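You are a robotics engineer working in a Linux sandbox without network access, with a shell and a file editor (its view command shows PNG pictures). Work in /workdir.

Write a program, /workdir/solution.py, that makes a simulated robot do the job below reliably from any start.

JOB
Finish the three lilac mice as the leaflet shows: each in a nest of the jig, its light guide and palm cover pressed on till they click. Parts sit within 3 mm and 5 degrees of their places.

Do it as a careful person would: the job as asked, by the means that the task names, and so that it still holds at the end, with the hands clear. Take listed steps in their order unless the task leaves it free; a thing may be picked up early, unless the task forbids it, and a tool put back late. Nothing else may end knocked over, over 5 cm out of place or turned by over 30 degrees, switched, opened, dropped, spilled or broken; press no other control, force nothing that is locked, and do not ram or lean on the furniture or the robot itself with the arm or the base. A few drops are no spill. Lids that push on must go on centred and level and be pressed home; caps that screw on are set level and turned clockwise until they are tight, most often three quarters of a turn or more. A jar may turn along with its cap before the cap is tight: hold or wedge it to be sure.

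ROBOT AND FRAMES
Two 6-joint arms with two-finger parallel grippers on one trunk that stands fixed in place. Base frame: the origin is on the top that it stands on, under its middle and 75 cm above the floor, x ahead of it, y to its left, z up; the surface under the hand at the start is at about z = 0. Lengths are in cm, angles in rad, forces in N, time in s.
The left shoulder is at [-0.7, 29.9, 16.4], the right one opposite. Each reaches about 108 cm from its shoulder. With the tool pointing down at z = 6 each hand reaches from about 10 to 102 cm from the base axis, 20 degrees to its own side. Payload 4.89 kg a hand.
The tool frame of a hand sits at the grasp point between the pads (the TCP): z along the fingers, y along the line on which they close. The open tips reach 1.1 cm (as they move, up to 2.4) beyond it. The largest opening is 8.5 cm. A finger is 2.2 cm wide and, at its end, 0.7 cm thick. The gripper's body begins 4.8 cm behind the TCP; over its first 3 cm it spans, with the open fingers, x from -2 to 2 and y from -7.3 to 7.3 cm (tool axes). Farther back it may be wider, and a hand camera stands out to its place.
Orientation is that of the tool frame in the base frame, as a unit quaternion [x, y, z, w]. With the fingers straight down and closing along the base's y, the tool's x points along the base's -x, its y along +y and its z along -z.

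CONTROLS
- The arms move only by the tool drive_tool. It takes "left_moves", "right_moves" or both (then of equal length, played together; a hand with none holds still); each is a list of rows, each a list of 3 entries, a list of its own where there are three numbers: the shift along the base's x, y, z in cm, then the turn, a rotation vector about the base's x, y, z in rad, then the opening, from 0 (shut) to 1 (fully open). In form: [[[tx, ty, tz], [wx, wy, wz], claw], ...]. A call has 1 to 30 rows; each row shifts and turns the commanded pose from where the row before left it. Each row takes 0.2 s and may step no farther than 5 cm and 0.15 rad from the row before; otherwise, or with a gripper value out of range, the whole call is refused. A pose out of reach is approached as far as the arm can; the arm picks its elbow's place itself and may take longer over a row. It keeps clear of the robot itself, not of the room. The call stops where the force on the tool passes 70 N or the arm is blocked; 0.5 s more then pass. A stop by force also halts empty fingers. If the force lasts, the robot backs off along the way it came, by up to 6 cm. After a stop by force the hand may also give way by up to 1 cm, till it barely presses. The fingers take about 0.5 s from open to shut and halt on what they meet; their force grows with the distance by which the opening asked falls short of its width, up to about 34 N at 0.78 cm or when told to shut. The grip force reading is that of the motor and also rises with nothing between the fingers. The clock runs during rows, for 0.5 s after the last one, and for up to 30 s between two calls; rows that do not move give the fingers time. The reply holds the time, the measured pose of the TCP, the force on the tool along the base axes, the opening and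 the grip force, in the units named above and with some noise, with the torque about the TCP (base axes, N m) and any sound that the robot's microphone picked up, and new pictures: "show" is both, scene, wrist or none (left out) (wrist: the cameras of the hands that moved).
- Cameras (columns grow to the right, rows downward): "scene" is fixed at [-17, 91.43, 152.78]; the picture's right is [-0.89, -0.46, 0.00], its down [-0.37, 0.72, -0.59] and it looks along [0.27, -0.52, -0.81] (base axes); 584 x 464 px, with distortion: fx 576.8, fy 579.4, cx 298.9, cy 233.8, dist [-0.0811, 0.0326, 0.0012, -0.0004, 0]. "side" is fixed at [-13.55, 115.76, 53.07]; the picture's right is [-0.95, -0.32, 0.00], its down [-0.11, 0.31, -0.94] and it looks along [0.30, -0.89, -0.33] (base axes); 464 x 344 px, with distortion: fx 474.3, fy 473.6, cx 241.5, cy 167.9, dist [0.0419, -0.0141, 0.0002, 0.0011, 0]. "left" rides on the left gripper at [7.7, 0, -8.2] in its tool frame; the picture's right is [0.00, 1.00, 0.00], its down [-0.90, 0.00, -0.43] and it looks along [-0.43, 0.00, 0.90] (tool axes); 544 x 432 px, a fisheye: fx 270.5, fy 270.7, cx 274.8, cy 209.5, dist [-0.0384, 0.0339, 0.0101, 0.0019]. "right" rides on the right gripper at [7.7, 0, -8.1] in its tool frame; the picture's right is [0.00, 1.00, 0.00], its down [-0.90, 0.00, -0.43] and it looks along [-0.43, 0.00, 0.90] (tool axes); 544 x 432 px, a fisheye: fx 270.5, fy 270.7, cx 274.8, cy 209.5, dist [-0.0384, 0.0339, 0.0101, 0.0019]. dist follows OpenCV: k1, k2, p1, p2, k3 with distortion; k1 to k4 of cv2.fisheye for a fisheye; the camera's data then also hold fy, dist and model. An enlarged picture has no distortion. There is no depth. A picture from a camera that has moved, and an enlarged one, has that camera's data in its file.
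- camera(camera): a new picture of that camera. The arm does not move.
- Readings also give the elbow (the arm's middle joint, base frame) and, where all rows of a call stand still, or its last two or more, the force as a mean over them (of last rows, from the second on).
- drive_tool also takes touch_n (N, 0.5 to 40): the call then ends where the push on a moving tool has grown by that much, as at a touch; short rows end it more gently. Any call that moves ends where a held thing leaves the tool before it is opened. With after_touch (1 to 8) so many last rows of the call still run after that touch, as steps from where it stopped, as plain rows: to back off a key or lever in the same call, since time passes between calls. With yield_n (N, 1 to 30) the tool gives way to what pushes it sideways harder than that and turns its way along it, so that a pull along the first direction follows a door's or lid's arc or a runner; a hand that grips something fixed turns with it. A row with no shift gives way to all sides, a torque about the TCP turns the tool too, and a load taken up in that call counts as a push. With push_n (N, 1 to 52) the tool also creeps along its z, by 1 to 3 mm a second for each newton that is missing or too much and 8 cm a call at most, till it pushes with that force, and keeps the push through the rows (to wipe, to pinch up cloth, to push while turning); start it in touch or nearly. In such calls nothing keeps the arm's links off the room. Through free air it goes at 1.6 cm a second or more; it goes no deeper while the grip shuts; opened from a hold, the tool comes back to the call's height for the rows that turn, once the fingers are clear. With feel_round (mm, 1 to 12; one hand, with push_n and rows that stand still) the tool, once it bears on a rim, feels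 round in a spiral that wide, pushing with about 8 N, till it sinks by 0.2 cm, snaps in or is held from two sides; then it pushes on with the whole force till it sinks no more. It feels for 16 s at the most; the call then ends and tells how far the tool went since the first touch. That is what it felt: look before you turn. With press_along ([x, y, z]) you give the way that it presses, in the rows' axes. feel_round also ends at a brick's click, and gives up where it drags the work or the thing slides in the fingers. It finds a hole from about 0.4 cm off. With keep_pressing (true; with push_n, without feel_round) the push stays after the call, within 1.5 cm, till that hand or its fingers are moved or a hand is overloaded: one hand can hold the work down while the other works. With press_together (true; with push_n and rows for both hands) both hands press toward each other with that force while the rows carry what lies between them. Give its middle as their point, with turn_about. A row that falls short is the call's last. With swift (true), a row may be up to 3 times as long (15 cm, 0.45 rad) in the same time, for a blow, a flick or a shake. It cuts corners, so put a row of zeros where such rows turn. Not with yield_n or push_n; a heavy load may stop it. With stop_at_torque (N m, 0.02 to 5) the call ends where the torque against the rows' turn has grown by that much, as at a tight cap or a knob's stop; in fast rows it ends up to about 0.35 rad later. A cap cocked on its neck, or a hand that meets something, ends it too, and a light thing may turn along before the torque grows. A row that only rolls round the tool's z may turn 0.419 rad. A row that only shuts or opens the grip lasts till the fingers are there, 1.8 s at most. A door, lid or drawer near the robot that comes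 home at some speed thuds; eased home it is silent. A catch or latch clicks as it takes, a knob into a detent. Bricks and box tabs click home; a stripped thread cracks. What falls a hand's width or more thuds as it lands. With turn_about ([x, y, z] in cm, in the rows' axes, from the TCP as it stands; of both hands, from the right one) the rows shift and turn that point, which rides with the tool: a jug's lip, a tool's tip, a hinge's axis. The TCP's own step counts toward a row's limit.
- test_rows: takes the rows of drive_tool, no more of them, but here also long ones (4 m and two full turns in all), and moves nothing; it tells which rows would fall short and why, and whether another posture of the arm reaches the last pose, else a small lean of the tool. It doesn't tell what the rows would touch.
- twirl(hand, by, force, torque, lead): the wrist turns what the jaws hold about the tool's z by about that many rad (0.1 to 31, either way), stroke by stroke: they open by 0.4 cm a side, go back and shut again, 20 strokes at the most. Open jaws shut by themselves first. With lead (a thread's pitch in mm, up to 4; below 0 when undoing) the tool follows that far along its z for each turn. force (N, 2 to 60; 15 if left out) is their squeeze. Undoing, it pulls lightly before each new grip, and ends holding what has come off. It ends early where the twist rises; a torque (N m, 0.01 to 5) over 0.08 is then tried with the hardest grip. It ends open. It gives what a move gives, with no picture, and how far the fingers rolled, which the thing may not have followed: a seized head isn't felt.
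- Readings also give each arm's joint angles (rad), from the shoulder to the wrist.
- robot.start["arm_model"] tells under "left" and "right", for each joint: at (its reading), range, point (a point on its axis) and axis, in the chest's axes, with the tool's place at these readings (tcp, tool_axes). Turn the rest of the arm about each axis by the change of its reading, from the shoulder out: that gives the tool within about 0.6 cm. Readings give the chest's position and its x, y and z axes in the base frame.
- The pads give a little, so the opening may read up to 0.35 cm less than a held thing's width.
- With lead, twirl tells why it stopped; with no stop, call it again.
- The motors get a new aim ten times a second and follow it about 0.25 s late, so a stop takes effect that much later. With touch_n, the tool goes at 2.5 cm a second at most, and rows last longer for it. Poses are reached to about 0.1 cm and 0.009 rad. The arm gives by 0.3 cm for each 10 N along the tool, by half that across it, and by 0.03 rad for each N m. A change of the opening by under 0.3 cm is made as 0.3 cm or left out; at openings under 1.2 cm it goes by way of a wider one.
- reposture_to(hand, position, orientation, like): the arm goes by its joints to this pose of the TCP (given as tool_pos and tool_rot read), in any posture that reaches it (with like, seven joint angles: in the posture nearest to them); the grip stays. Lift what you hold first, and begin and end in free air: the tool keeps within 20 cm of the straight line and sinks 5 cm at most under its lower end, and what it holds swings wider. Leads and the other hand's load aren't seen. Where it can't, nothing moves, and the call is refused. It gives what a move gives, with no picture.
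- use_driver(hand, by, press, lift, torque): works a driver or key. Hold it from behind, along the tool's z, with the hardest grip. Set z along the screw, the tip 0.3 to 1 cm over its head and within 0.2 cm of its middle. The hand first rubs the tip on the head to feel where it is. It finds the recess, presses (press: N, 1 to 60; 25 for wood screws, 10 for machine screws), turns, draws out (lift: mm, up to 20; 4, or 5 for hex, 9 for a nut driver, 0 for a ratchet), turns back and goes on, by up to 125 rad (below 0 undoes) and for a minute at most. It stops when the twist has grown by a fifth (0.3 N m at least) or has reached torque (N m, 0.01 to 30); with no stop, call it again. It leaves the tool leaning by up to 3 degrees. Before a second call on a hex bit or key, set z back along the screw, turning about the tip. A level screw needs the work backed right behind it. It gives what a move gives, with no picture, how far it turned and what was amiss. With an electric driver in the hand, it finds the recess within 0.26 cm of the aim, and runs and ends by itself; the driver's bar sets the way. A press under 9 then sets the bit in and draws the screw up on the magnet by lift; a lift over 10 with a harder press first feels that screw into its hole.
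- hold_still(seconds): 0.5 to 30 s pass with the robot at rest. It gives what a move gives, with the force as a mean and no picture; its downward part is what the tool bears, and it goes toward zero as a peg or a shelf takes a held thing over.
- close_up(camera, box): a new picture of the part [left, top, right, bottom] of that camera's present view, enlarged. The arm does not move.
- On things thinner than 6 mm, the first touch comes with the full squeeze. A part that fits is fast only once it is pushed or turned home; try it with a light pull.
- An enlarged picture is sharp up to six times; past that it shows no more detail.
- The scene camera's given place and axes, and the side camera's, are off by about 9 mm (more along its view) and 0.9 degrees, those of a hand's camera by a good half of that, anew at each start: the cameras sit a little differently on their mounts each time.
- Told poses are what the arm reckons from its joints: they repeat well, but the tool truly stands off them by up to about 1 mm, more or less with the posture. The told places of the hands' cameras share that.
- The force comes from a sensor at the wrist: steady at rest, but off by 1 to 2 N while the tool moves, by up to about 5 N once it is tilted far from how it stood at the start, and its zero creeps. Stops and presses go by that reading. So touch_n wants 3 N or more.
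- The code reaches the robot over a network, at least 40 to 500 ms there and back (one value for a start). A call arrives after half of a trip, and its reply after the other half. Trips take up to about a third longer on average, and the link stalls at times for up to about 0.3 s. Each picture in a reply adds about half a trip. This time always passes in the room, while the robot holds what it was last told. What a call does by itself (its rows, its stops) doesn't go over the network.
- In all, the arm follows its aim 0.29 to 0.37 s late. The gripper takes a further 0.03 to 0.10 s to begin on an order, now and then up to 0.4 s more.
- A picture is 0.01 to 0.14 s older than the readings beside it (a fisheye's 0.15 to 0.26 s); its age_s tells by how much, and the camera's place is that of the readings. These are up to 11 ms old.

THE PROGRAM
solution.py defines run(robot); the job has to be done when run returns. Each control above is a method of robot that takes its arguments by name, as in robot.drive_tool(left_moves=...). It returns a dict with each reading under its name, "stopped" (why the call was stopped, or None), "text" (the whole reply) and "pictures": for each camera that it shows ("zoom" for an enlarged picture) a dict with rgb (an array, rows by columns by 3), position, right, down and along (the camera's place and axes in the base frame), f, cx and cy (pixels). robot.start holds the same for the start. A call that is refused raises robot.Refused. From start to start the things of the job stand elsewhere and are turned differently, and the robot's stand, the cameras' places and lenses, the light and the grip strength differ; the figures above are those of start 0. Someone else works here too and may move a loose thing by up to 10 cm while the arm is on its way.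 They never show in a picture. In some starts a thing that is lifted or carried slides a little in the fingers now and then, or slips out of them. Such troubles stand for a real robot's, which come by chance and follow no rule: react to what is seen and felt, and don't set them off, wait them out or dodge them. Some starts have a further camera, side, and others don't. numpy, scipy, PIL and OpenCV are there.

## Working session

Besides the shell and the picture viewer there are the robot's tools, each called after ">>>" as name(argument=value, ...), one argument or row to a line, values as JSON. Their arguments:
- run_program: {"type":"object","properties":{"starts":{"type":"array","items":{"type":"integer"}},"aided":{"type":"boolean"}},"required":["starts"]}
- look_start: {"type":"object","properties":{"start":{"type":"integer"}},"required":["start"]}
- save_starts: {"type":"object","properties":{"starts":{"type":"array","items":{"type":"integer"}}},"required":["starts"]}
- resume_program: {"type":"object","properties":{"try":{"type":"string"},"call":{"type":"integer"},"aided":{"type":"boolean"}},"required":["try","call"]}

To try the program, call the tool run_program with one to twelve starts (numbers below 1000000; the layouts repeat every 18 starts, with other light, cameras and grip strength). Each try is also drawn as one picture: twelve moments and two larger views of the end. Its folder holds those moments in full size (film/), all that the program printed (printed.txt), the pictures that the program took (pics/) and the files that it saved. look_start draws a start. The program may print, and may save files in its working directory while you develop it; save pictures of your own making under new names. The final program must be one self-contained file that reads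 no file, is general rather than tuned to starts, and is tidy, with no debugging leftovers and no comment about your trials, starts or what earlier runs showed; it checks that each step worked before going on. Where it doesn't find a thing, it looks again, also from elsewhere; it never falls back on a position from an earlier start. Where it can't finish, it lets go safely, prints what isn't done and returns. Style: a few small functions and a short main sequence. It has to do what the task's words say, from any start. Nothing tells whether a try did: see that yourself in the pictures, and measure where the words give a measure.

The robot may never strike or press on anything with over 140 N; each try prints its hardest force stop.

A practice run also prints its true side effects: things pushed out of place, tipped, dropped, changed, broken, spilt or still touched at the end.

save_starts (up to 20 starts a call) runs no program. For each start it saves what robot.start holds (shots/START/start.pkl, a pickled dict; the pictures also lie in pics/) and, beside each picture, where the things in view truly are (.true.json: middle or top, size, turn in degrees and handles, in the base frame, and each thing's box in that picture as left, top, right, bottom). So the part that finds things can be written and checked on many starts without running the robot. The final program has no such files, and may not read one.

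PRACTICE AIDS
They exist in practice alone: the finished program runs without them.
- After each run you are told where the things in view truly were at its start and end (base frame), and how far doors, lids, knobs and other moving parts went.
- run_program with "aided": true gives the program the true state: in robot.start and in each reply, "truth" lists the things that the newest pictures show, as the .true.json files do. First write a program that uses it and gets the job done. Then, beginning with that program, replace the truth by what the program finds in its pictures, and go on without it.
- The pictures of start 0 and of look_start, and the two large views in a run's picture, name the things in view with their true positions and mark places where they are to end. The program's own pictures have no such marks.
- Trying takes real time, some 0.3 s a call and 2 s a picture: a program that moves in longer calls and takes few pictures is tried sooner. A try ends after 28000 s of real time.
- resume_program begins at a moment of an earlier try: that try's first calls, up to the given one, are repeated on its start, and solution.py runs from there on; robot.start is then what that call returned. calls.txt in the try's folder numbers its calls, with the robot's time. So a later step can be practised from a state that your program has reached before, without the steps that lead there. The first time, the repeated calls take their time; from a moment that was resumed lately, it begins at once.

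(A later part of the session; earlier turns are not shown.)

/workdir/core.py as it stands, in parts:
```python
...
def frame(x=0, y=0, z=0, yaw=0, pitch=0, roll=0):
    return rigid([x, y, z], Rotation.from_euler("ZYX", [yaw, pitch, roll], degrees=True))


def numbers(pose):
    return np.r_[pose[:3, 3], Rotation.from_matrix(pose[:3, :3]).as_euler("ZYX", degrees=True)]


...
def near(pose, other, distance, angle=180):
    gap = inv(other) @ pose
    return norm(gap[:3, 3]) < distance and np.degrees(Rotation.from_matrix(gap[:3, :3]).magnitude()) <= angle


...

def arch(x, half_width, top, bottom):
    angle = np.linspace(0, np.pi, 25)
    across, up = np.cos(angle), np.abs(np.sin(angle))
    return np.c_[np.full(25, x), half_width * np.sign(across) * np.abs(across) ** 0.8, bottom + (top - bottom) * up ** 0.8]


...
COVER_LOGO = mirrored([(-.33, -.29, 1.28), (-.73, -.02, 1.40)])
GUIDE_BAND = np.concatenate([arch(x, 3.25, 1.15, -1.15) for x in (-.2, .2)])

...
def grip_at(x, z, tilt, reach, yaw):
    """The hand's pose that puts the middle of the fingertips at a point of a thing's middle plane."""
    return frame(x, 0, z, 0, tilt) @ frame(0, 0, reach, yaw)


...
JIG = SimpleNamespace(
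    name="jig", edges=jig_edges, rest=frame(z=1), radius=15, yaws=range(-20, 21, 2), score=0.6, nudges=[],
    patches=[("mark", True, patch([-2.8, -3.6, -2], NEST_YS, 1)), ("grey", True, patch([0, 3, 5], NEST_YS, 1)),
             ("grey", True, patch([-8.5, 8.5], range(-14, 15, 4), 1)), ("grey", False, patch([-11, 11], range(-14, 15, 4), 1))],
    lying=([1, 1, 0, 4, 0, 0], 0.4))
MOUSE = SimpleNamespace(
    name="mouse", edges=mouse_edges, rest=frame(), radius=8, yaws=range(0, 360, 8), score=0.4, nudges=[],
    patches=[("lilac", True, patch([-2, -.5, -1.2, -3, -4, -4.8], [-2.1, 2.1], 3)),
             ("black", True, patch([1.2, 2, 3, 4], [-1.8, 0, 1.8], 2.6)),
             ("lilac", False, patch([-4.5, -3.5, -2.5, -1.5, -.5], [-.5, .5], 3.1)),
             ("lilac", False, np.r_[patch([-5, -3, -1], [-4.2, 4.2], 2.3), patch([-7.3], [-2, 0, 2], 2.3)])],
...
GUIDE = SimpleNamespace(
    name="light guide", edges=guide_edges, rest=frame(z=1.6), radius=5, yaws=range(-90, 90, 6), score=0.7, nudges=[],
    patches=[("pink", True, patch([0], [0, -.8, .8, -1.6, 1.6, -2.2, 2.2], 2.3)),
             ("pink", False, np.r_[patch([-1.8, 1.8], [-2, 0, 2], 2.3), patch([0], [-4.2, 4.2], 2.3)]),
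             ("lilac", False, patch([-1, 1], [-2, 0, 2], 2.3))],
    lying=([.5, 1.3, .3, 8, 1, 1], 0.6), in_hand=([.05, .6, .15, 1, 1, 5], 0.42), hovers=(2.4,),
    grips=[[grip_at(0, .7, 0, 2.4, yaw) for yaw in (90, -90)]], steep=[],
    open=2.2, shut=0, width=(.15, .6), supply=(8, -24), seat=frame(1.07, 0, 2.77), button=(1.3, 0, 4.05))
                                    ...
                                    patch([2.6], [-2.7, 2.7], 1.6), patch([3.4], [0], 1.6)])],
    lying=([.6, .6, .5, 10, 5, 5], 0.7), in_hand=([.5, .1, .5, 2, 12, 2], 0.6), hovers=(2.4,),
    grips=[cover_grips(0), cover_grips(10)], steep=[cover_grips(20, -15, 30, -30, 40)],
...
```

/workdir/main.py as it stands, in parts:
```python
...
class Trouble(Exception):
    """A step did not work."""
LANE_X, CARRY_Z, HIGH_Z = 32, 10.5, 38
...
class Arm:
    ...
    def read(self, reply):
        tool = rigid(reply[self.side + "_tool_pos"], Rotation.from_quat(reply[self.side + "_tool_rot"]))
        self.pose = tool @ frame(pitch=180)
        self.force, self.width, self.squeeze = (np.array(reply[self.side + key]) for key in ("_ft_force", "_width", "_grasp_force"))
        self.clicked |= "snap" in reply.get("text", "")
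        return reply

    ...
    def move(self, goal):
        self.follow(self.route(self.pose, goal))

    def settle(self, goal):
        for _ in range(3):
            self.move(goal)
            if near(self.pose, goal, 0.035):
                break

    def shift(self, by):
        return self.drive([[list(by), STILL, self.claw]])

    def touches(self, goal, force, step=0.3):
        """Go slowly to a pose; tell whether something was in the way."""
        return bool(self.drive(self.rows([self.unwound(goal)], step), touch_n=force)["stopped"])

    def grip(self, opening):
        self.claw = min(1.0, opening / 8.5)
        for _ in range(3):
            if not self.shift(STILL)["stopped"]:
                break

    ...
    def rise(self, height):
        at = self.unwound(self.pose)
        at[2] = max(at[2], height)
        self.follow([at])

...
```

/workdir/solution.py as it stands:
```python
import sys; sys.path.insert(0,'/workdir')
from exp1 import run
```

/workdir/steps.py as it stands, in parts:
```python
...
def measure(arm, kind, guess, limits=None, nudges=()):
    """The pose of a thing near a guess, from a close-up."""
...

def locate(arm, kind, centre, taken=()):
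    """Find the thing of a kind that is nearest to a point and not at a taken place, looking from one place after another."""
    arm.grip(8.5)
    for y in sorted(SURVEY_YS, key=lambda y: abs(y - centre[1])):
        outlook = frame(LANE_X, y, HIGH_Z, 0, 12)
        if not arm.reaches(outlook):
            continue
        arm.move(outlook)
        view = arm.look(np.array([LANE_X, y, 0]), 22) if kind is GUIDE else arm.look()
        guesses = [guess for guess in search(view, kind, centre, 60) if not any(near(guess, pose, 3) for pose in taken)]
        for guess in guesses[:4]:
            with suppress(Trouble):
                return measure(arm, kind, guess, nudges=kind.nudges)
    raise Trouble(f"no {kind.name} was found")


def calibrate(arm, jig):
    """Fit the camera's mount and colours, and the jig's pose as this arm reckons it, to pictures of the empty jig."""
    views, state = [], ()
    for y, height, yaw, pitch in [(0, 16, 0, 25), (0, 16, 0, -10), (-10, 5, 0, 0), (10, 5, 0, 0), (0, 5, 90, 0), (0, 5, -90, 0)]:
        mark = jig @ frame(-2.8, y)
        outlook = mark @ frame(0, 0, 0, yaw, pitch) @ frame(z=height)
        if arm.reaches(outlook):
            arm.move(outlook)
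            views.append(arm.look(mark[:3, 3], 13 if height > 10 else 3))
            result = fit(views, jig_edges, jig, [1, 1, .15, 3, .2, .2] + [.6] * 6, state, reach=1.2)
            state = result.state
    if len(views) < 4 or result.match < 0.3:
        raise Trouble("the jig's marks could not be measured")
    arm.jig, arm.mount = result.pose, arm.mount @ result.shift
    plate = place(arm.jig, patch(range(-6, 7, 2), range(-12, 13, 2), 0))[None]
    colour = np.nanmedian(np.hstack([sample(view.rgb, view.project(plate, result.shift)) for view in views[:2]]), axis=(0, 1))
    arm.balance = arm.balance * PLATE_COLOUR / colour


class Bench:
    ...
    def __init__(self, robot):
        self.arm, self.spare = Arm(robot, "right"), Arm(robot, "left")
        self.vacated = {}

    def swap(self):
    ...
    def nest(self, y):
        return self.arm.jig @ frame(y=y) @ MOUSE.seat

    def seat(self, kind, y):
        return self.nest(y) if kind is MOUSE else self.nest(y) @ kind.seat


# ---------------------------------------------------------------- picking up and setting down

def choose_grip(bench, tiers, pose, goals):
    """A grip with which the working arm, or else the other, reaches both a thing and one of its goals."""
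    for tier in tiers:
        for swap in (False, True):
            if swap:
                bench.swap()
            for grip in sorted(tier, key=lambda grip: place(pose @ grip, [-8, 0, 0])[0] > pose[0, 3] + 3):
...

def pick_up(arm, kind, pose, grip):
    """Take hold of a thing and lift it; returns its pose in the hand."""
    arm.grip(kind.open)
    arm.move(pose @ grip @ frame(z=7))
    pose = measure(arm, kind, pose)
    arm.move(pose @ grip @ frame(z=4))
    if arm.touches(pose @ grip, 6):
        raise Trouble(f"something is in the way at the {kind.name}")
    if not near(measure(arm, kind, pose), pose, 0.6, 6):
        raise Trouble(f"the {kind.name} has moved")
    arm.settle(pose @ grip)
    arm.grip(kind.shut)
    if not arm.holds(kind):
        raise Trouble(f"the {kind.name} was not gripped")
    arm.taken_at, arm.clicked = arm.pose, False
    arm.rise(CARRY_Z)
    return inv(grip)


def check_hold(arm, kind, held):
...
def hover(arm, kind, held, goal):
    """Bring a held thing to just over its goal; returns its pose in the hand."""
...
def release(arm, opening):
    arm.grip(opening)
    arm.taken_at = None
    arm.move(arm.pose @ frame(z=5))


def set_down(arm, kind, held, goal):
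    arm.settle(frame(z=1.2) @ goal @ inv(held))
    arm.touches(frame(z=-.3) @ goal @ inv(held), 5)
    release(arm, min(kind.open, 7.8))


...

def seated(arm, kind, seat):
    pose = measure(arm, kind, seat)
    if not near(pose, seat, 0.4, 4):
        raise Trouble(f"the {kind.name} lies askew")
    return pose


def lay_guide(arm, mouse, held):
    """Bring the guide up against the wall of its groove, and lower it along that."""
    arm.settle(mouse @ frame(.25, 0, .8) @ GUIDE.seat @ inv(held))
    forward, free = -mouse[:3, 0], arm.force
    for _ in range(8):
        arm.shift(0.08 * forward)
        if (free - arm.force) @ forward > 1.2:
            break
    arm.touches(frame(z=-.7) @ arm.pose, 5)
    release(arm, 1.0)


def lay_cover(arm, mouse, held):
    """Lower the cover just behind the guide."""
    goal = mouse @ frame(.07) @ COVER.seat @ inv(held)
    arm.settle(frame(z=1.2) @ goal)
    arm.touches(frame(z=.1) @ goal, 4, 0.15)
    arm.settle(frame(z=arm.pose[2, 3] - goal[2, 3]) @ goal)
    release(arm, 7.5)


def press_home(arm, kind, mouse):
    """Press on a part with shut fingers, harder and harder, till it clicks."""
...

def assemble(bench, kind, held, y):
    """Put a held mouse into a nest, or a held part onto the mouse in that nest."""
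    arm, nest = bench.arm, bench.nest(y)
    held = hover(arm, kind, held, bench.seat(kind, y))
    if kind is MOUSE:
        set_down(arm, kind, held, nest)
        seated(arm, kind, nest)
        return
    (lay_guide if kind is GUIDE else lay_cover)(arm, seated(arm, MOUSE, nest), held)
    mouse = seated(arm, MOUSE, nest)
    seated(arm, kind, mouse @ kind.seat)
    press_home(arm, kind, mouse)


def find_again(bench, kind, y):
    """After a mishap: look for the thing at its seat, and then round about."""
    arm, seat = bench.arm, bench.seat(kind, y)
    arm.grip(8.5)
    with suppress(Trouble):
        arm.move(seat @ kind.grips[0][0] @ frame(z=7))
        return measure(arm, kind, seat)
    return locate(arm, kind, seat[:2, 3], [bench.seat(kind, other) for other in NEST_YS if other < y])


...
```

```bash
cd /workdir && python3 - <<'EOF'
s=open('core.py').read()
s=s.replace('''def arch(x, half_width, top, bottom):
    angle = np.linspace(0, np.pi, 25)
    across, up = np.cos(angle), np.abs(np.sin(angle))
    return np.c_[np.full(25, x), half_width * np.sign(across) * np.abs(across) ** 0.8, bottom + (top - bottom) * up ** 0.8]
''','''def arch(x, half_width, top, bottom, power=0.8):
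    angle = np.linspace(0, np.pi, 25)
    across, up = np.sign(np.cos(angle)) * np.abs(np.cos(angle)) ** power, np.abs(np.sin(angle)) ** power
    return np.c_[np.full(25, x), half_width * across, bottom + (top - bottom) * up]
''')
s=s.replace("arch(x, 3.25, 1.15, -1.15) for","arch(x, 3.25, 1.15, -1.15, .75) for")
s=s.replace("lying=([1, 1, 0, 4, 0, 0], 0.4))","lying=([1, 1, 1, 4, 0, 0], 0.4))")
s=s.replace("in_hand=([.05, .6, .15, 1, 1, 5], 0.42)","in_hand=([.05, .6, .15, 1, 1, 4], 0.42)")
s=s.replace("grip_at(0, .7, 0, 2.4, yaw)","grip_at(0, .87, 0, 2.4, yaw)")
s=s.replace("in_hand=([.5, .1, .5, 2, 12, 2], 0.6)","in_hand=([.5, .1, .5, 2, 12, 2], 0.5)")
open('core.py','w').write(s)
s=open('steps.py').read()
s=s.replace('''    views, state = [], ()
''','''    views, state, jig = [], (), frame(*jig[:2, 3], 0, numbers(jig)[3]) @ JIG.rest
''')
s=s.replace("        self.vacated = {}\n","        self.vacated, self.mice = {}, {}\n")
s=s.replace('''        return self.nest(y) if kind is MOUSE else self.nest(y) @ kind.seat
''','''        return self.nest(y) if kind is MOUSE else self.nest(y) @ kind.seat

    def check_mouse(self, y):
        self.mice[y] = inv(self.arm.jig) @ seated(self.arm, MOUSE, self.nest(y))

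    def mouse(self, y):
        """The pose of the mouse in a nest; as it was last seen, if a part hides it now."""
        with suppress(Trouble):
            self.check_mouse(y)
        return self.arm.jig @ self.mice[y]
''')
s=s.replace('''def seated(arm, kind, seat):
    pose = measure(arm, kind, seat)
    if not near(pose, seat, 0.4, 4):
        raise Trouble(f"the {kind.name} lies askew")
    return pose


''','')
s=s.replace('''def locate(arm''','''def seated(arm, kind, seat):
    pose = measure(arm, kind, seat)
    if not near(pose, seat, 0.4, 4):
        raise Trouble(f"the {kind.name} lies askew")
    return pose


def locate(arm''')
s=s.replace('''def pick_up(arm, kind, pose, grip):''','''def feel_height(arm, guide, grip):
    """Correct a guide's height by touching its top, of which the fingers may take only 3 mm."""
    contact = guide @ frame(z=1.15) @ frame(0, 0, 2.4, numbers(grip)[3])
    arm.grip(0)
    arm.move(frame(z=1) @ contact)
    if not arm.touches(frame(z=-.6) @ contact, 3, 0.1):
        raise Trouble("the light guide is not where it was expected")
    guide = frame(z=arm.pose[2, 3] - contact[2, 3]) @ guide
    arm.shift([0, 0, 1])
    arm.grip(GUIDE.open)
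    return guide


def pick_up(arm, kind, pose, grip):''')
s=s.replace('''    arm.move(pose @ grip @ frame(z=4))
''','''    if kind is GUIDE:
        pose = feel_height(arm, pose, grip)
    else:
        arm.move(pose @ grip @ frame(z=4))
''')
s=s.replace('''        arm.rise(CARRY_Z)
        arm.move(frame(z=4) @ arm.taken_at)
        arm.touches(arm.taken_at, 4)
''','''        with suppress(Trouble):
            arm.rise(CARRY_Z)
            arm.move(frame(z=4) @ arm.taken_at)
            arm.touches(arm.taken_at, 4)
''')
i,j=s.index('def lay_guide'),s.index('def lay_cover')
s=s[:i]+'''def lay_guide(arm, mouse, held):
    """Bring the guide up against the wall of its groove, and lower it along that till a finger rests on the wall."""
    forward, lowest = -mouse[:3, 0], mouse[2, 3] + 6.25
    for _ in range(5):
        arm.settle(mouse @ frame(.25, 0, .8) @ GUIDE.seat @ inv(held))
        free = arm.force
        for _ in range(10):
            arm.shift(0.08 * forward)
            if (free - arm.force) @ forward > 1.2:
                break
        arm.touches(frame(z=-.8) @ arm.pose, 5, 0.15)
        if arm.pose[2, 3] < lowest + 0.09:
            return release(arm, 1.0)
    raise Trouble("the light guide does not go into its groove")


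'''+s[j:]
i,j=s.index('def assemble'),s.index('def find_again')
s=s[:i]+'''def assemble(bench, kind, held, y):
    """Put a held mouse into a nest, or a held part onto the mouse in that nest."""
    arm = bench.arm
    held = hover(arm, kind, held, bench.seat(kind, y))
    if kind is MOUSE:
        set_down(arm, kind, held, bench.nest(y))
        return bench.check_mouse(y)
    (lay_guide if kind is GUIDE else lay_cover)(arm, bench.mouse(y), held)
    mouse = bench.mouse(y)
    seated(arm, kind, mouse @ kind.seat)
    press_home(arm, kind, mouse)
    bench.mouse(y)


'''+s[j:]
open('steps.py','w').write(s)
EOF
cat core.py arm.py steps.py > main.py && python3 -c "import main"; printf "import sys; sys.path.insert(0,'/workdir')\nfrom devrun import run\n" > solution.py; rm -rf runs/00* runs/01*
```

```text
(no output)
```

>>> run_program(
  starts=[4,9,11,14,16,15,8,1],
  aided=true,
)

```text
start 4: the program ran to its end; ended at 843 s after 447 calls; force stops 0; side effects: none; picture: runs/025_start4/film.png
truly, at the start (base frame, cm): bare lilac mouse middle [30.3, 33.0, 1.9], turned -107.0 degrees; bare lilac mouse middle [13.9, 3.5, 1.9], turned 29.0 degrees; bare lilac mouse middle [38.4, 47.7, 1.9], turned -143.0 degrees; pink light guide middle [28.8, -23.8, 1.6], turned -90.0 degrees; lilac palm cover middle [28.7, -34.3, 1.6], turned -95.0 degrees; pink light guide middle [37.0, -23.8, 1.6], turned -90.0 degrees; lilac palm cover middle [36.8, -34.5, 1.6], turned -89.0 degrees; pink light guide middle [45.2, -23.8, 1.6], turned -90.0 degrees; lilac palm cover middle [44.5, -33.2, 1.6], turned -87.0 degrees; leaflet middle [65.6, 0.2, 13.3], turned -88.0 degrees; yellow speed button middle [29.4, 33.2, 3.4], slid to -0.0 (shut 0.0, open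 0.1); yellow thumb button middle [28.2, 30.4, 2.2], slid to -0.0 (shut 0.0, open 0.1); left mouse button middle [27.2, 32.0, 2.7], turned to -0.0 degrees (shut 0.0, open 1.0); right mouse button middle [28.3, 35.5, 2.7], turned to -0.0 degrees (shut 0.0, open 1.0); scroll wheel middle [27.0, 34.0, 2.4], turned to -0.0 degrees (shut 0.0, open 360.0); yellow speed button middle [37.8, 48.5, 3.4], slid to -0.0 (shut 0.0, open 0.1)
truly, at the end (base frame, cm): bare lilac mouse middle [37.7, -10.0, 2.9], turned -90.0 degrees; bare lilac mouse middle [37.6, 10.0, 2.9], turned -89.0 degrees; bare lilac mouse middle [37.7, 0.0, 2.9], turned -90.0 degrees; pink light guide middle [38.6, 10.0, 3.8], turned -89.0 degrees; lilac palm cover middle [41.4, 10.1, 3.4], turned -90.0 degrees; pink light guide middle [38.7, 0.0, 3.8], turned -90.0 degrees; lilac palm cover middle [41.5, 0.0, 3.4], turned -90.0 degrees; pink light guide middle [38.8, -10.0, 3.8], turned -90.0 degrees; lilac palm cover middle [41.6, -10.0, 3.4], turned -90.0 degrees; yellow speed button middle [36.6, 10.0, 4.4], slid to -0.0 (shut 0.0, open 0.1); right mouse button middle [34.9, 11.8, 3.7], turned to -0.0 degrees (shut 0.0, open 1.0); left mouse button middle [34.9, 8.2, 3.7], turned to -0.0 degrees (shut 0.0, open 1.0); yellow thumb button middle [36.4, 6.9, 3.2], slid to -0.0 (shut 0.0, open 0.1); scroll wheel middle [34.1, 10.0, 3.4], turned to -0.0 degrees (shut 0.0, open 360.0); yellow speed button middle [36.7, -0.1, 4.4], slid to -0.0 (shut 0.0, open 0.1); right mouse button middle [35.0, 1.8, 3.7], turned to -0.0 degrees (shut 0.0, open 1.0)
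truly, parts that move: yellow speed button slides from 0 (shut) to 1 (open) mm: -0 at the start, -0 to -0 on the way, -0 at the end; yellow thumb button slides from 0 (shut) to 1 (open) mm: -0 at the start, -0 to -0 on the way, -0 at the end; left mouse button turns from 0 (shut) to 1 (open) degrees: -0 at the start, -0 to -0 on the way, -0 at the end; right mouse button turns from 0 (shut) to 1 (open) degrees: -0 at the start, -0 to -0 on the way, -0 at the end; scroll wheel turns from 0 (shut) to 360 (open) degrees: -0 at the start, -0 to -0 on the way, -0 at the end; right mouse button turns from 0 (shut) to 1 (open) degrees: -0 at the start, -0 to -0 on the way, -0 at the end; right mouse button turns from 0 (shut) to 1 (open) degrees: -0 at the start, -0 to -0 on the way, -0 at the end; left mouse button turns from 0 (shut) to 1 (open) degrees: -0 at the start, -0 to -0 on the way, -0 at the end
calls 447 pics 90 t 842.7 real 1391

start 9: the program ran to its end; ended at 954 s after 546 calls; force stops 0; side effects: none; picture: runs/025_start9/film.png
truly, at the start (base frame, cm): bare lilac mouse middle [44.7, 41.4, 1.9], turned 89.0 degrees; bare lilac mouse middle [21.9, 13.6, 1.9], turned 42.0 degrees; bare lilac mouse middle [37.2, 25.2, 1.9], turned 151.0 degrees; pink light guide middle [28.8, -33.8, 1.6], turned -90.0 degrees; lilac palm cover middle [29.0, -43.0, 1.6], turned -89.0 degrees; pink light guide middle [37.0, -33.8, 1.6], turned -90.0 degrees; lilac palm cover middle [36.8, -42.8, 1.6], turned -99.0 degrees; pink light guide middle [45.2, -33.8, 1.6], turned -90.0 degrees; lilac palm cover middle [44.5, -44.2, 1.6], turned -87.0 degrees; leaflet middle [60.7, 1.7, 13.3], turned -85.0 degrees; right mouse button middle [40.0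, 26.6, 2.7], turned to -0.0 degrees (shut 0.0, open 1.0); yellow speed button middle [37.6, 26.0, 3.4], slid to -0.0 (shut 0.0, open 0.1); scroll wheel middle [38.8, 28.2, 2.4], turned to -0.0 degrees (shut 0.0, open 360.0); left mouse button middle [36.8, 28.4, 2.7], turned to -0.0 degrees (shut 0.0, open 1.0); left mouse button middle [25.1, 12.8, 2.7], turned to -0.0 degrees (shut 0.0, open 1.0); scroll wheel middle [24.2, 11.0, 2.4], turned to -0.0 degrees (shut 0.0, open 360.0)
truly, at the end (base frame, cm): bare lilac mouse middle [37.6, 0.0, 2.9], turned -90.0 degrees; bare lilac mouse middle [37.8, -10.2, 2.9], turned -90.0 degrees; bare lilac mouse middle [37.6, -20.0, 2.9], turned -91.0 degrees; pink light guide middle [38.7, 0.0, 3.8], turned -89.0 degrees; lilac palm cover middle [41.5, 0.0, 3.4], turned -89.0 degrees; pink light guide middle [38.8, -10.2, 3.8], turned -90.0 degrees; lilac palm cover middle [41.6, -10.2, 3.4], turned -91.0 degrees; pink light guide middle [38.7, -20.0, 3.8], turned -91.0 degrees; lilac palm cover middle [41.5, -20.0, 3.4], turned -91.0 degrees; yellow speed button middle [36.7, 0.0, 4.4], slid to -0.0 (shut 0.0, open 0.1); right mouse button middle [35.0, 1.8, 3.7], turned to -0.0 degrees (shut 0.0, open 1.0); left mouse button middle [35.0, -1.8, 3.7], turned to -0.0 degrees (shut 0.0, open 1.0); yellow thumb button middle [36.4, -3.1, 3.2], slid to -0.0 (shut 0.0, open 0.1); scroll wheel middle [34.2, 0.0, 3.4], turned to -0.0 degrees (shut 0.0, open 360.0); leaflet middle [60.7, 1.7, 13.3], turned -85.0 degrees; yellow speed button middle [36.8, -10.2, 4.4], slid to -0.0 (shut 0.0, open 0.1)
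truly, parts that move: right mouse button turns from 0 (shut) to 1 (open) degrees: -0 at the start, -0 to -0 on the way, -0 at the end; yellow speed button slides from 0 (shut) to 1 (open) mm: -0 at the start, -0 to -0 on the way, -0 at the end; scroll wheel turns from 0 (shut) to 360 (open) degrees: -0 at the start, -0 to -0 on the way, -0 at the end; left mouse button turns from 0 (shut) to 1 (open) degrees: -0 at the start, -0 to -0 on the way, -0 at the end; left mouse button turns from 0 (shut) to 1 (open) degrees: -0 at the start, -0 to -0 on the way, -0 at the end; scroll wheel turns from 0 (shut) to 360 (open) degrees: -0 at the start, -0 to -0 on the way, -0 at the end; scroll wheel turns from 0 (shut) to 360 (open) degrees: -0 at the start, -0 to -0 on the way, -0 at the end; left mouse button turns from 0 (shut) to 1 (open) degrees: -0 at the start, -0 to -0 on the way, -0 at the end
125 Trying again: the left arm did not arrive: stopped in row 6 (left hand): the held thing left the tool; the commanded pose is now the measured one.
494 Trying again: the left arm did not arrive: stopped in row 21 (left hand): the held thing left the tool; the commanded pose is now the measured one.
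calls 546 pics 101 t 954.0 real 1592

start 11: the program ran to its end; ended at 994 s after 456 calls; force stops 0; side effects: none; picture: runs/025_start11/film.png
truly, at the start (base frame, cm): bare lilac mouse middle [41.6, 11.8, 1.9], turned -82.0 degrees; bare lilac mouse middle [33.0, 24.4, 1.9], turned 88.0 degrees; bare lilac mouse middle [53.5, 32.6, 1.9], turned -153.0 degrees; pink light guide middle [28.8, -33.8, 1.6], turned -90.0 degrees; lilac palm cover middle [29.2, -43.6, 1.6], turned -94.0 degrees; pink light guide middle [37.0, -33.8, 1.6], turned -90.0 degrees; lilac palm cover middle [37.4, -43.7, 1.6], turned -83.0 degrees; pink light guide middle [45.2, -33.8, 1.6], turned -90.0 degrees; lilac palm cover middle [45.5, -43.4, 1.6], turned -86.0 degrees; leaflet middle [62.8, -10.9, 13.3], turned -84.0 degrees; yellow thumb button middle [40.8, 8.6, 2.2], slid to -0.0 (shut 0.0, open 0.1); yellow speed button middle [40.7, 11.7, 3.4], slid to -0.0 (shut 0.0, open 0.1); left mouse button middle [39.3, 9.6, 2.7], turned to -0.0 degrees (shut 0.0, open 1.0); scroll wheel middle [38.2, 11.3, 2.4], turned to -0.0 degrees (shut 0.0, open 360.0); right mouse button middle [38.8, 13.2, 2.7], turned to -0.0 degrees (shut 0.0, open 1.0); right mouse button middle [35.6, 22.4, 2.7], turned to -0.0 degrees (shut 0.0, open 1.0)
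truly, at the end (base frame, cm): bare lilac mouse middle [37.8, -20.0, 2.9], turned -90.0 degrees; bare lilac mouse middle [37.7, -10.0, 2.9], turned -90.0 degrees; bare lilac mouse middle [37.7, 0.0, 2.9], turned -90.0 degrees; pink light guide middle [28.7, -33.8, 1.6], turned -90.0 degrees; lilac palm cover middle [29.2, -43.6, 1.6], turned -94.0 degrees; pink light guide middle [47.8, -20.2, 0.2], turned -92.0 degrees; lilac palm cover middle [37.4, -43.7, 1.6], turned -83.0 degrees; pink light guide middle [31.8, -30.8, 0.9], turned 58.0 degrees; lilac palm cover middle [45.5, -43.4, 1.6], turned -86.0 degrees; right mouse button middle [35.0, 1.9, 3.7], turned to -0.0 degrees (shut 0.0, open 1.0); yellow speed button middle [36.7, 0.0, 4.4], slid to -0.0 (shut 0.0, open 0.1); scroll wheel middle [34.2, 0.0, 3.4], turned to -0.0 degrees (shut 0.0, open 360.0); left mouse button middle [35.0, -1.8, 3.7], turned to -0.0 degrees (shut 0.0, open 1.0); yellow thumb button middle [36.4, -3.1, 3.2], slid to -0.0 (shut 0.0, open 0.1); right mouse button middle [35.1, -8.2, 3.7], turned to -0.0 degrees (shut 0.0, open 1.0)
truly, parts that move: yellow thumb button slides from 0 (shut) to 1 (open) mm: -0 at the start, -0 to -0 on the way, -0 at the end; yellow speed button slides from 0 (shut) to 1 (open) mm: -0 at the start, -0 to 0.8 on the way, -0 at the end; left mouse button turns from 0 (shut) to 1 (open) degrees: -0 at the start, -0 to -0 on the way, -0 at the end; scroll wheel turns from 0 (shut) to 360 (open) degrees: -0 at the start, -0 to 0.1 on the way, -0 at the end; right mouse button turns from 0 (shut) to 1 (open) degrees: -0 at the start, -0 to -0 on the way, -0 at the end; right mouse button turns from 0 (shut) to 1 (open) degrees: -0 at the start, -0 to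 -0 on the way, -0 at the end; left mouse button turns from 0 (shut) to 1 (open) degrees: -0 at the start, -0 to -0 on the way, -0 at the end; right mouse button turns from 0 (shut) to 1 (open) degrees: -0 at the start, -0 to -0 on the way, -0 at the end
96 Trying again: the left arm did not arrive: stopped in row 6 (left hand): the held thing left the tool; the commanded pose is now the measured one.
137 Trying again: the right arm did not arrive: stopped in row 6 (right hand): the held thing left the tool; the commanded pose is now the measured one.
240 Trying again: the right arm did not arrive: stopped in row 8 (right hand): the held thing left the tool; the commanded pose is now the measured one.
313 Trying again: the light guide is not where it was expected.
347 Trying again: no light guide was found.
382 Trying again: no light guide was found.
416 Trying again: no light guide was found.
451 Trying again: no light guide was found.
453 Stopped: the light guide could not be fitted. Not done: light guide 1, light guide 2, light guide 3, palm cover 1, palm cover 2, palm cover 3
calls 456 pics 142 t 993.6 real 1558

start 14: the program ran to its end; ended at 864 s after 492 calls; force stops 1, the hardest at 70 N; side effects: none; picture: runs/025_start14/film.png
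truly, at the start (base frame, cm): bare lilac mouse middle [41.3, 20.6, 1.9], turned 35.0 degrees; bare lilac mouse middle [10.9, 0.2, 1.9], turned -166.0 degrees; bare lilac mouse middle [22.6, 37.0, 1.9], turned -35.0 degrees; pink light guide middle [23.8, -28.8, 1.6], turned -90.0 degrees; lilac palm cover middle [22.7, -38.6, 1.6], turned -93.0 degrees; pink light guide middle [32.0, -28.8, 1.6], turned -90.0 degrees; lilac palm cover middle [31.9, -39.3, 1.6], turned -87.0 degrees; pink light guide middle [40.2, -28.8, 1.6], turned -90.0 degrees; lilac palm cover middle [40.3, -38.9, 1.6], turned -88.0 degrees; leaflet middle [60.9, 0.9, 13.3], turned -95.0 degrees; scroll wheel middle [43.2, 17.7, 2.4], turned to -0.0 degrees (shut 0.0, open 360.0); left mouse button middle [44.3, 19.4, 2.7], turned to -0.0 degrees (shut 0.0, open 1.0); right mouse button middle [41.3, 17.3, 2.7], turned to -0.0 degrees (shut 0.0, open 1.0); yellow speed button middle [41.8, 19.8, 3.4], slid to -0.0 (shut 0.0, open 0.1)
truly, at the end (base frame, cm): bare lilac mouse middle [32.6, -15.0, 2.9], turned -90.0 degrees; bare lilac mouse middle [32.7, 5.0, 2.9], turned -90.0 degrees; bare lilac mouse middle [32.7, -5.0, 2.9], turned -90.0 degrees; pink light guide middle [33.6, -15.0, 3.8], turned -90.0 degrees; lilac palm cover middle [22.7, -38.6, 1.6], turned -93.0 degrees; pink light guide middle [31.8, -28.8, 1.6], turned -90.0 degrees; lilac palm cover middle [31.9, -39.3, 1.6], turned -87.0 degrees; pink light guide middle [41.3, -15.1, 1.4], turned -35.0 degrees; lilac palm cover middle [40.3, -38.9, 1.6], turned -88.0 degrees
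truly, parts that move: scroll wheel turns from 0 (shut) to 360 (open) degrees: -0 at the start, -0 to -0 on the way, -0 at the end; left mouse button turns from 0 (shut) to 1 (open) degrees: -0 at the start, -0 to -0 on the way, -0 at the end; right mouse button turns from 0 (shut) to 1 (open) degrees: -0 at the start, -0 to -0 on the way, -0 at the end; yellow speed button slides from 0 (shut) to 1 (open) mm: -0 at the start, -0 to -0 on the way, -0 at the end; left mouse button turns from 0 (shut) to 1 (open) degrees: -0 at the start, -0 to -0 on the way, -0 at the end; yellow thumb button slides from 0 (shut) to 1 (open) mm: -0 at the start, -0 to -0 on the way, -0 at the end; left mouse button turns from 0 (shut) to 1 (open) degrees: -0 at the start, -0 to -0 on the way, -0 at the end; right mouse button turns from 0 (shut) to 1 (open) degrees: -0 at the start, -0 to -0 on the way, -0 at the end
185 Trying again: the light guide is not where it was expected.
213 Trying again: the light guide was not gripped.
313 Trying again: no light guide was found.
347 Trying again: no light guide was found.
383 Trying again: no light guide was found.
417 Trying again: no light guide was found.
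452 Trying again: no light guide was found.
487 Trying again: no light guide was found.
489 Stopped: the light guide could not be fitted. Not done: light guide 2, light guide 3, palm cover 1, palm cover 2, palm cover 3
calls 492 pics 153 t 863.8 real 1453

start 16: the program ran to its end; ended at 867 s after 433 calls; force stops 0; side effects: none; picture: runs/025_start16/film.png
truly, at the start (base frame, cm): bare lilac mouse middle [13.8, 0.6, 1.9], turned 149.0 degrees; bare lilac mouse middle [38.0, 27.1, 1.9], turned 159.0 degrees; bare lilac mouse middle [39.6, 48.7, 1.9], turned -53.0 degrees; pink light guide middle [28.8, -23.8, 1.6], turned -90.0 degrees; lilac palm cover middle [27.6, -34.0, 1.6], turned -96.0 degrees; pink light guide middle [37.0, -23.8, 1.6], turned -90.0 degrees; lilac palm cover middle [35.9, -32.4, 1.6], turned -92.0 degrees; pink light guide middle [45.2, -23.8, 1.6], turned -90.0 degrees; lilac palm cover middle [44.2, -33.5, 1.6], turned -105.0 degrees; leaflet middle [60.5, 7.1, 13.3], turned -74.0 degrees; yellow speed button middle [38.3, 28.0, 3.4], slid to -0.0 (shut 0.0, open 0.1); right mouse button middle [40.6, 28.9, 2.7], turned to -0.0 degrees (shut 0.0, open 1.0); scroll wheel middle [39.2, 30.3, 2.4], turned to -0.0 degrees (shut 0.0, open 360.0); left mouse button middle [37.2, 30.2, 2.7], turned to -0.0 degrees (shut 0.0, open 1.0); yellow thumb button middle [35.5, 29.4, 2.2], slid to -0.0 (shut 0.0, open 0.1); brass weight middle [43.0, -70.0, 0.8], turned -90.0 degrees
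truly, at the end (base frame, cm): bare lilac mouse middle [37.7, 9.9, 2.9], turned -90.0 degrees; bare lilac mouse middle [37.7, -10.1, 2.9], turned -90.0 degrees; bare lilac mouse middle [37.6, 0.0, 2.9], turned -90.0 degrees; pink light guide middle [38.8, 9.9, 3.8], turned -90.0 degrees; lilac palm cover middle [41.6, 10.0, 3.4], turned -89.0 degrees; pink light guide middle [38.7, 0.0, 3.8], turned -90.0 degrees; lilac palm cover middle [41.5, 0.0, 3.4], turned -90.0 degrees; pink light guide middle [38.8, -10.1, 3.8], turned -90.0 degrees; lilac palm cover middle [41.6, -10.1, 3.4], turned -90.0 degrees; yellow speed button middle [36.8, 9.9, 4.4], slid to -0.0 (shut 0.0, open 0.1); left mouse button middle [35.1, 8.1, 3.7], turned to -0.0 degrees (shut 0.0, open 1.0); right mouse button middle [35.1, 11.8, 3.7], turned to -0.0 degrees (shut 0.0, open 1.0); leaflet middle [60.5, 7.1, 13.3], turned -74.0 degrees; yellow thumb button middle [36.5, 6.9, 3.2], slid to -0.0 (shut 0.0, open 0.1); yellow speed button middle [36.7, 0.1, 4.4], slid to -0.0 (shut 0.0, open 0.1); scroll wheel middle [34.3, 9.9, 3.4], turned to -0.0 degrees (shut 0.0, open 360.0)
truly, parts that move: yellow speed button slides from 0 (shut) to 1 (open) mm: -0 at the start, -0 to 0.4 on the way, -0 at the end; right mouse button turns from 0 (shut) to 1 (open) degrees: -0 at the start, -0 to -0 on the way, -0 at the end; scroll wheel turns from 0 (shut) to 360 (open) degrees: -0 at the start, -0 to -0 on the way, -0 at the end; left mouse button turns from 0 (shut) to 1 (open) degrees: -0 at the start, -0 to -0 on the way, -0 at the end; yellow thumb button slides from 0 (shut) to 1 (open) mm: -0 at the start, -0 to -0 on the way, -0 at the end; right mouse button turns from 0 (shut) to 1 (open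) degrees: -0 at the start, -0 to -0 on the way, -0 at the end; right mouse button turns from 0 (shut) to 1 (open) degrees: -0 at the start, -0 to -0 on the way, -0 at the end; right mouse button turns from 0 (shut) to 1 (open) degrees: -0 at the start, -0 to -0 on the way, -0 at the end
calls 433 pics 90 t 866.4 real 1514

start 15: the program ran to its end; ended at 1041 s after 579 calls; force stops 0; side effects: none; picture: runs/025_start15/film.png
truly, at the start (base frame, cm): bare lilac mouse middle [34.0, 19.1, 1.9], turned -112.0 degrees; bare lilac mouse middle [13.7, 26.8, 1.9], turned 94.0 degrees; bare lilac mouse middle [40.3, 39.0, 1.9], turned -158.0 degrees; lilac palm cover middle [19.2, -39.2, 1.6], turned -94.0 degrees; pink light guide middle [27.0, -28.8, 1.6], turned -90.0 degrees; lilac palm cover middle [27.4, -38.8, 1.6], turned -96.0 degrees; pink light guide middle [35.2, -28.8, 1.6], turned -90.0 degrees; lilac palm cover middle [35.1, -39.3, 1.6], turned -84.0 degrees; leaflet middle [54.0, -2.2, 13.3], turned -92.0 degrees; yellow speed button middle [33.1, 19.5, 3.4], slid to -0.0 (shut 0.0, open 0.1); yellow thumb button middle [31.6, 16.8, 2.2], slid to -0.0 (shut 0.0, open 0.1); right mouse button middle [32.2, 21.8, 2.7], turned to -0.0 degrees (shut 0.0, open 1.0); left mouse button middle [30.8, 18.5, 2.7], turned to -0.0 degrees (shut 0.0, open 1.0); scroll wheel middle [30.8, 20.5, 2.4], turned to -0.0 degrees (shut 0.0, open 360.0)
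truly, at the end (base frame, cm): bare lilac mouse middle [27.6, -15.0, 2.9], turned -91.0 degrees; bare lilac mouse middle [27.7, 5.0, 2.9], turned -90.0 degrees; bare lilac mouse middle [27.7, -5.1, 2.9], turned -90.0 degrees; pink light guide middle [28.8, -5.1, 3.8], turned -90.0 degrees; lilac palm cover middle [19.2, -39.2, 1.6], turned -94.0 degrees; pink light guide middle [26.8, -28.8, 1.6], turned -90.0 degrees; lilac palm cover middle [27.4, -38.8, 1.6], turned -96.0 degrees; pink light guide middle [28.6, -15.0, 3.8], turned -91.0 degrees; lilac palm cover middle [35.1, -39.3, 1.6], turned -84.0 degrees; door lever middle [72.2, 76.1, 27.1], turned to -0.0 degrees (shut 0.0, open 40.0)
truly, parts that move: yellow speed button slides from 0 (shut) to 1 (open) mm: -0 at the start, -0 to 0.7 on the way, -0 at the end; yellow thumb button slides from 0 (shut) to 1 (open) mm: -0 at the start, -0 to -0 on the way, -0 at the end; right mouse button turns from 0 (shut) to 1 (open) degrees: -0 at the start, -0 to -0 on the way, -0 at the end; left mouse button turns from 0 (shut) to 1 (open) degrees: -0 at the start, -0 to -0 on the way, -0 at the end; scroll wheel turns from 0 (shut) to 360 (open) degrees: -0 at the start, -0 to -0 on the way, -0 at the end; right mouse button turns from 0 (shut) to 1 (open) degrees: -0 at the start, -0 to -0 on the way, -0 at the end; scroll wheel turns from 0 (shut) to 360 (open) degrees: -0 at the start, -0 to -0 on the way, -0 at the end; right mouse button turns from 0 (shut) to 1 (open) degrees: -0 at the start, -0 to -0 on the way, -0 at the end
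275 Trying again: the light guide was not gripped.
382 Trying again: no light guide was found.
420 Trying again: no light guide was found.
459 Trying again: no light guide was found.
500 Trying again: no light guide was found.
539 Trying again: no light guide was found.
574 Trying again: no light guide was found.
576 Stopped: the light guide could not be fitted. Not done: light guide 3, palm cover 1, palm cover 2, palm cover 3
calls 579 pics 174 t 1040.7 real 1858

start 8: the program ran to its end; ended at 888 s after 470 calls; force stops 0; side effects: none; picture: runs/025_start8/film.png
truly, at the start (base frame, cm): bare lilac mouse middle [9.9, 24.9, 1.9], turned -47.0 degrees; bare lilac mouse middle [32.8, 61.5, 1.9], turned -82.0 degrees; bare lilac mouse middle [14.9, 72.9, 1.9], turned -47.0 degrees; pink light guide middle [23.8, 1.2, 1.6], turned -90.0 degrees; lilac palm cover middle [24.1, -8.0, 1.6], turned -93.0 degrees; pink light guide middle [32.0, 1.2, 1.6], turned -90.0 degrees; lilac palm cover middle [31.3, -7.7, 1.6], turned -90.0 degrees; pink light guide middle [40.2, 1.2, 1.6], turned -90.0 degrees; lilac palm cover middle [41.2, -7.2, 1.6], turned -88.0 degrees; leaflet middle [58.0, 24.2, 13.3], turned -88.0 degrees; yellow speed button middle [31.8, 61.3, 3.4], slid to -0.0 (shut 0.0, open 0.1); right mouse button middle [29.9, 62.9, 2.7], turned to -0.0 degrees (shut 0.0, open 1.0); yellow thumb button middle [32.0, 58.3, 2.2], slid to -0.0 (shut 0.0, open 0.1); left mouse button middle [30.4, 59.3, 2.7], turned to -0.0 degrees (shut 0.0, open 1.0); scroll wheel middle [29.4, 61.0, 2.4], turned to -0.0 degrees (shut 0.0, open 360.0); yellow thumb button middle [16.1, 69.8, 2.2], slid to -0.0 (shut 0.0, open 0.1)
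truly, at the end (base frame, cm): bare lilac mouse middle [32.6, 35.1, 2.9], turned -90.0 degrees; bare lilac mouse middle [32.7, 15.1, 2.9], turned -90.0 degrees; bare lilac mouse middle [32.7, 25.0, 2.9], turned -90.0 degrees; pink light guide middle [33.7, 35.1, 3.8], turned -90.0 degrees; lilac palm cover middle [36.5, 35.1, 3.4], turned -90.0 degrees; pink light guide middle [33.8, 15.1, 3.8], turned -90.0 degrees; lilac palm cover middle [36.6, 25.0, 3.4], turned -91.0 degrees; pink light guide middle [33.8, 25.0, 3.8], turned -90.0 degrees; lilac palm cover middle [36.6, 15.1, 3.4], turned -90.0 degrees; yellow speed button middle [31.7, 35.1, 4.4], slid to -0.0 (shut 0.0, open 0.1); left mouse button middle [30.0, 33.2, 3.7], turned to -0.0 degrees (shut 0.0, open 1.0); right mouse button middle [30.0, 36.9, 3.7], turned to -0.0 degrees (shut 0.0, open 1.0); yellow thumb button middle [31.4, 32.0, 3.2], slid to -0.0 (shut 0.0, open 0.1); scroll wheel middle [29.2, 35.1, 3.4], turned to 0.0 degrees (shut 0.0, open 360.0); yellow speed button middle [31.8, 25.0, 4.4], slid to -0.0 (shut 0.0, open 0.1); right mouse button middle [30.1, 26.9, 3.7], turned to -0.0 degrees (shut 0.0, open 1.0)
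truly, parts that move: yellow speed button slides from 0 (shut) to 1 (open) mm: -0 at the start, -0 to 0.1 on the way, -0 at the end; right mouse button turns from 0 (shut) to 1 (open) degrees: -0 at the start, -0 to -0 on the way, -0 at the end; yellow thumb button slides from 0 (shut) to 1 (open) mm: -0 at the start, -0 to -0 on the way, -0 at the end; left mouse button turns from 0 (shut) to 1 (open) degrees: -0 at the start, -0 to -0 on the way, -0 at the end; scroll wheel turns from 0 (shut) to 360 (open) degrees: -0 at the start, -0 to -0 on the way, 0 at the end; left mouse button turns from 0 (shut) to 1 (open) degrees: -0 at the start, -0 to -0 on the way, -0 at the end; left mouse button turns from 0 (shut) to 1 (open) degrees: -0 at the start, -0 to -0 on the way, -0 at the end; right mouse button turns from 0 (shut) to 1 (open) degrees: -0 at the start, -0 to -0 on the way, -0 at the end
178 Trying again: the light guide was not gripped.
calls 470 pics 101 t 887.9 real 1546

start 1: the program ran to its end; ended at 854 s after 449 calls; force stops 0; side effects: none; picture: runs/025_start1/film.png
truly, at the start (base frame, cm): bare lilac mouse middle [31.9, 17.0, 1.9], turned -62.0 degrees; bare lilac mouse middle [18.2, 31.6, 1.9], turned 66.0 degrees; bare lilac mouse middle [37.8, 37.4, 1.9], turned 176.0 degrees; pink light guide middle [23.8, -28.8, 1.6], turned -90.0 degrees; lilac palm cover middle [24.5, -37.3, 1.6], turned -87.0 degrees; pink light guide middle [32.0, -28.8, 1.6], turned -90.0 degrees; lilac palm cover middle [31.9, -37.4, 1.6], turned -93.0 degrees; pink light guide middle [40.2, -28.8, 1.6], turned -90.0 degrees; lilac palm cover middle [39.4, -38.0, 1.6], turned -83.0 degrees; leaflet middle [58.0, -10.0, 13.3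], turned -82.0 degrees; yellow thumb button middle [32.3, 13.7, 2.2], slid to -0.0 (shut 0.0, open 0.1); yellow speed button middle [31.1, 16.5, 3.4], slid to -0.0 (shut 0.0, open 0.1); left mouse button middle [30.4, 14.1, 2.7], turned to -0.0 degrees (shut 0.0, open 1.0); scroll wheel middle [28.9, 15.3, 2.4], turned to -0.0 degrees (shut 0.0, open 360.0); right mouse button middle [28.7, 17.3, 2.7], turned to -0.0 degrees (shut 0.0, open 1.0); yellow speed button middle [37.9, 38.4, 3.4], slid to -0.0 (shut 0.0, open 0.1)
truly, at the end (base frame, cm): bare lilac mouse middle [32.7, -15.0, 2.9], turned -90.0 degrees; bare lilac mouse middle [32.7, 5.0, 2.9], turned -90.0 degrees; bare lilac mouse middle [32.6, -5.0, 2.9], turned -90.0 degrees; pink light guide middle [33.8, 5.0, 3.8], turned -91.0 degrees; lilac palm cover middle [36.6, 5.0, 3.4], turned -89.0 degrees; pink light guide middle [33.7, -5.0, 3.8], turned -90.0 degrees; lilac palm cover middle [36.5, -5.1, 3.4], turned -89.0 degrees; pink light guide middle [33.8, -15.0, 3.8], turned -90.0 degrees; lilac palm cover middle [36.6, -15.1, 3.4], turned -89.0 degrees; yellow speed button middle [31.8, 5.0, 4.4], slid to -0.0 (shut 0.0, open 0.1); right mouse button middle [30.1, 6.8, 3.7], turned to -0.0 degrees (shut 0.0, open 1.0); left mouse button middle [30.1, 3.2, 3.7], turned to -0.0 degrees (shut 0.0, open 1.0); yellow thumb button middle [31.5, 1.9, 3.2], slid to -0.0 (shut 0.0, open 0.1); scroll wheel middle [29.3, 5.0, 3.4], turned to 0.0 degrees (shut 0.0, open 360.0); yellow speed button middle [31.7, -5.0, 4.4], slid to -0.0 (shut 0.0, open 0.1); right mouse button middle [30.0, -3.2, 3.7], turned to -0.0 degrees (shut 0.0, open 1.0)
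truly, parts that move: yellow thumb button slides from 0 (shut) to 1 (open) mm: -0 at the start, -0 to -0 on the way, -0 at the end; yellow speed button slides from 0 (shut) to 1 (open) mm: -0 at the start, -0 to 0.2 on the way, -0 at the end; left mouse button turns from 0 (shut) to 1 (open) degrees: -0 at the start, -0 to -0 on the way, -0 at the end; scroll wheel turns from 0 (shut) to 360 (open) degrees: -0 at the start, -0 to -0 on the way, 0 at the end; right mouse button turns from 0 (shut) to 1 (open) degrees: -0 at the start, -0 to -0 on the way, -0 at the end; left mouse button turns from 0 (shut) to 1 (open) degrees: -0 at the start, -0 to -0 on the way, -0 at the end; left mouse button turns from 0 (shut) to 1 (open) degrees: -0 at the start, -0 to -0 on the way, -0 at the end; right mouse button turns from 0 (shut) to 1 (open) degrees: -0 at the start, -0 to -0 on the way, -0 at the end
calls 449 pics 89 t 853.9 real 1503
```

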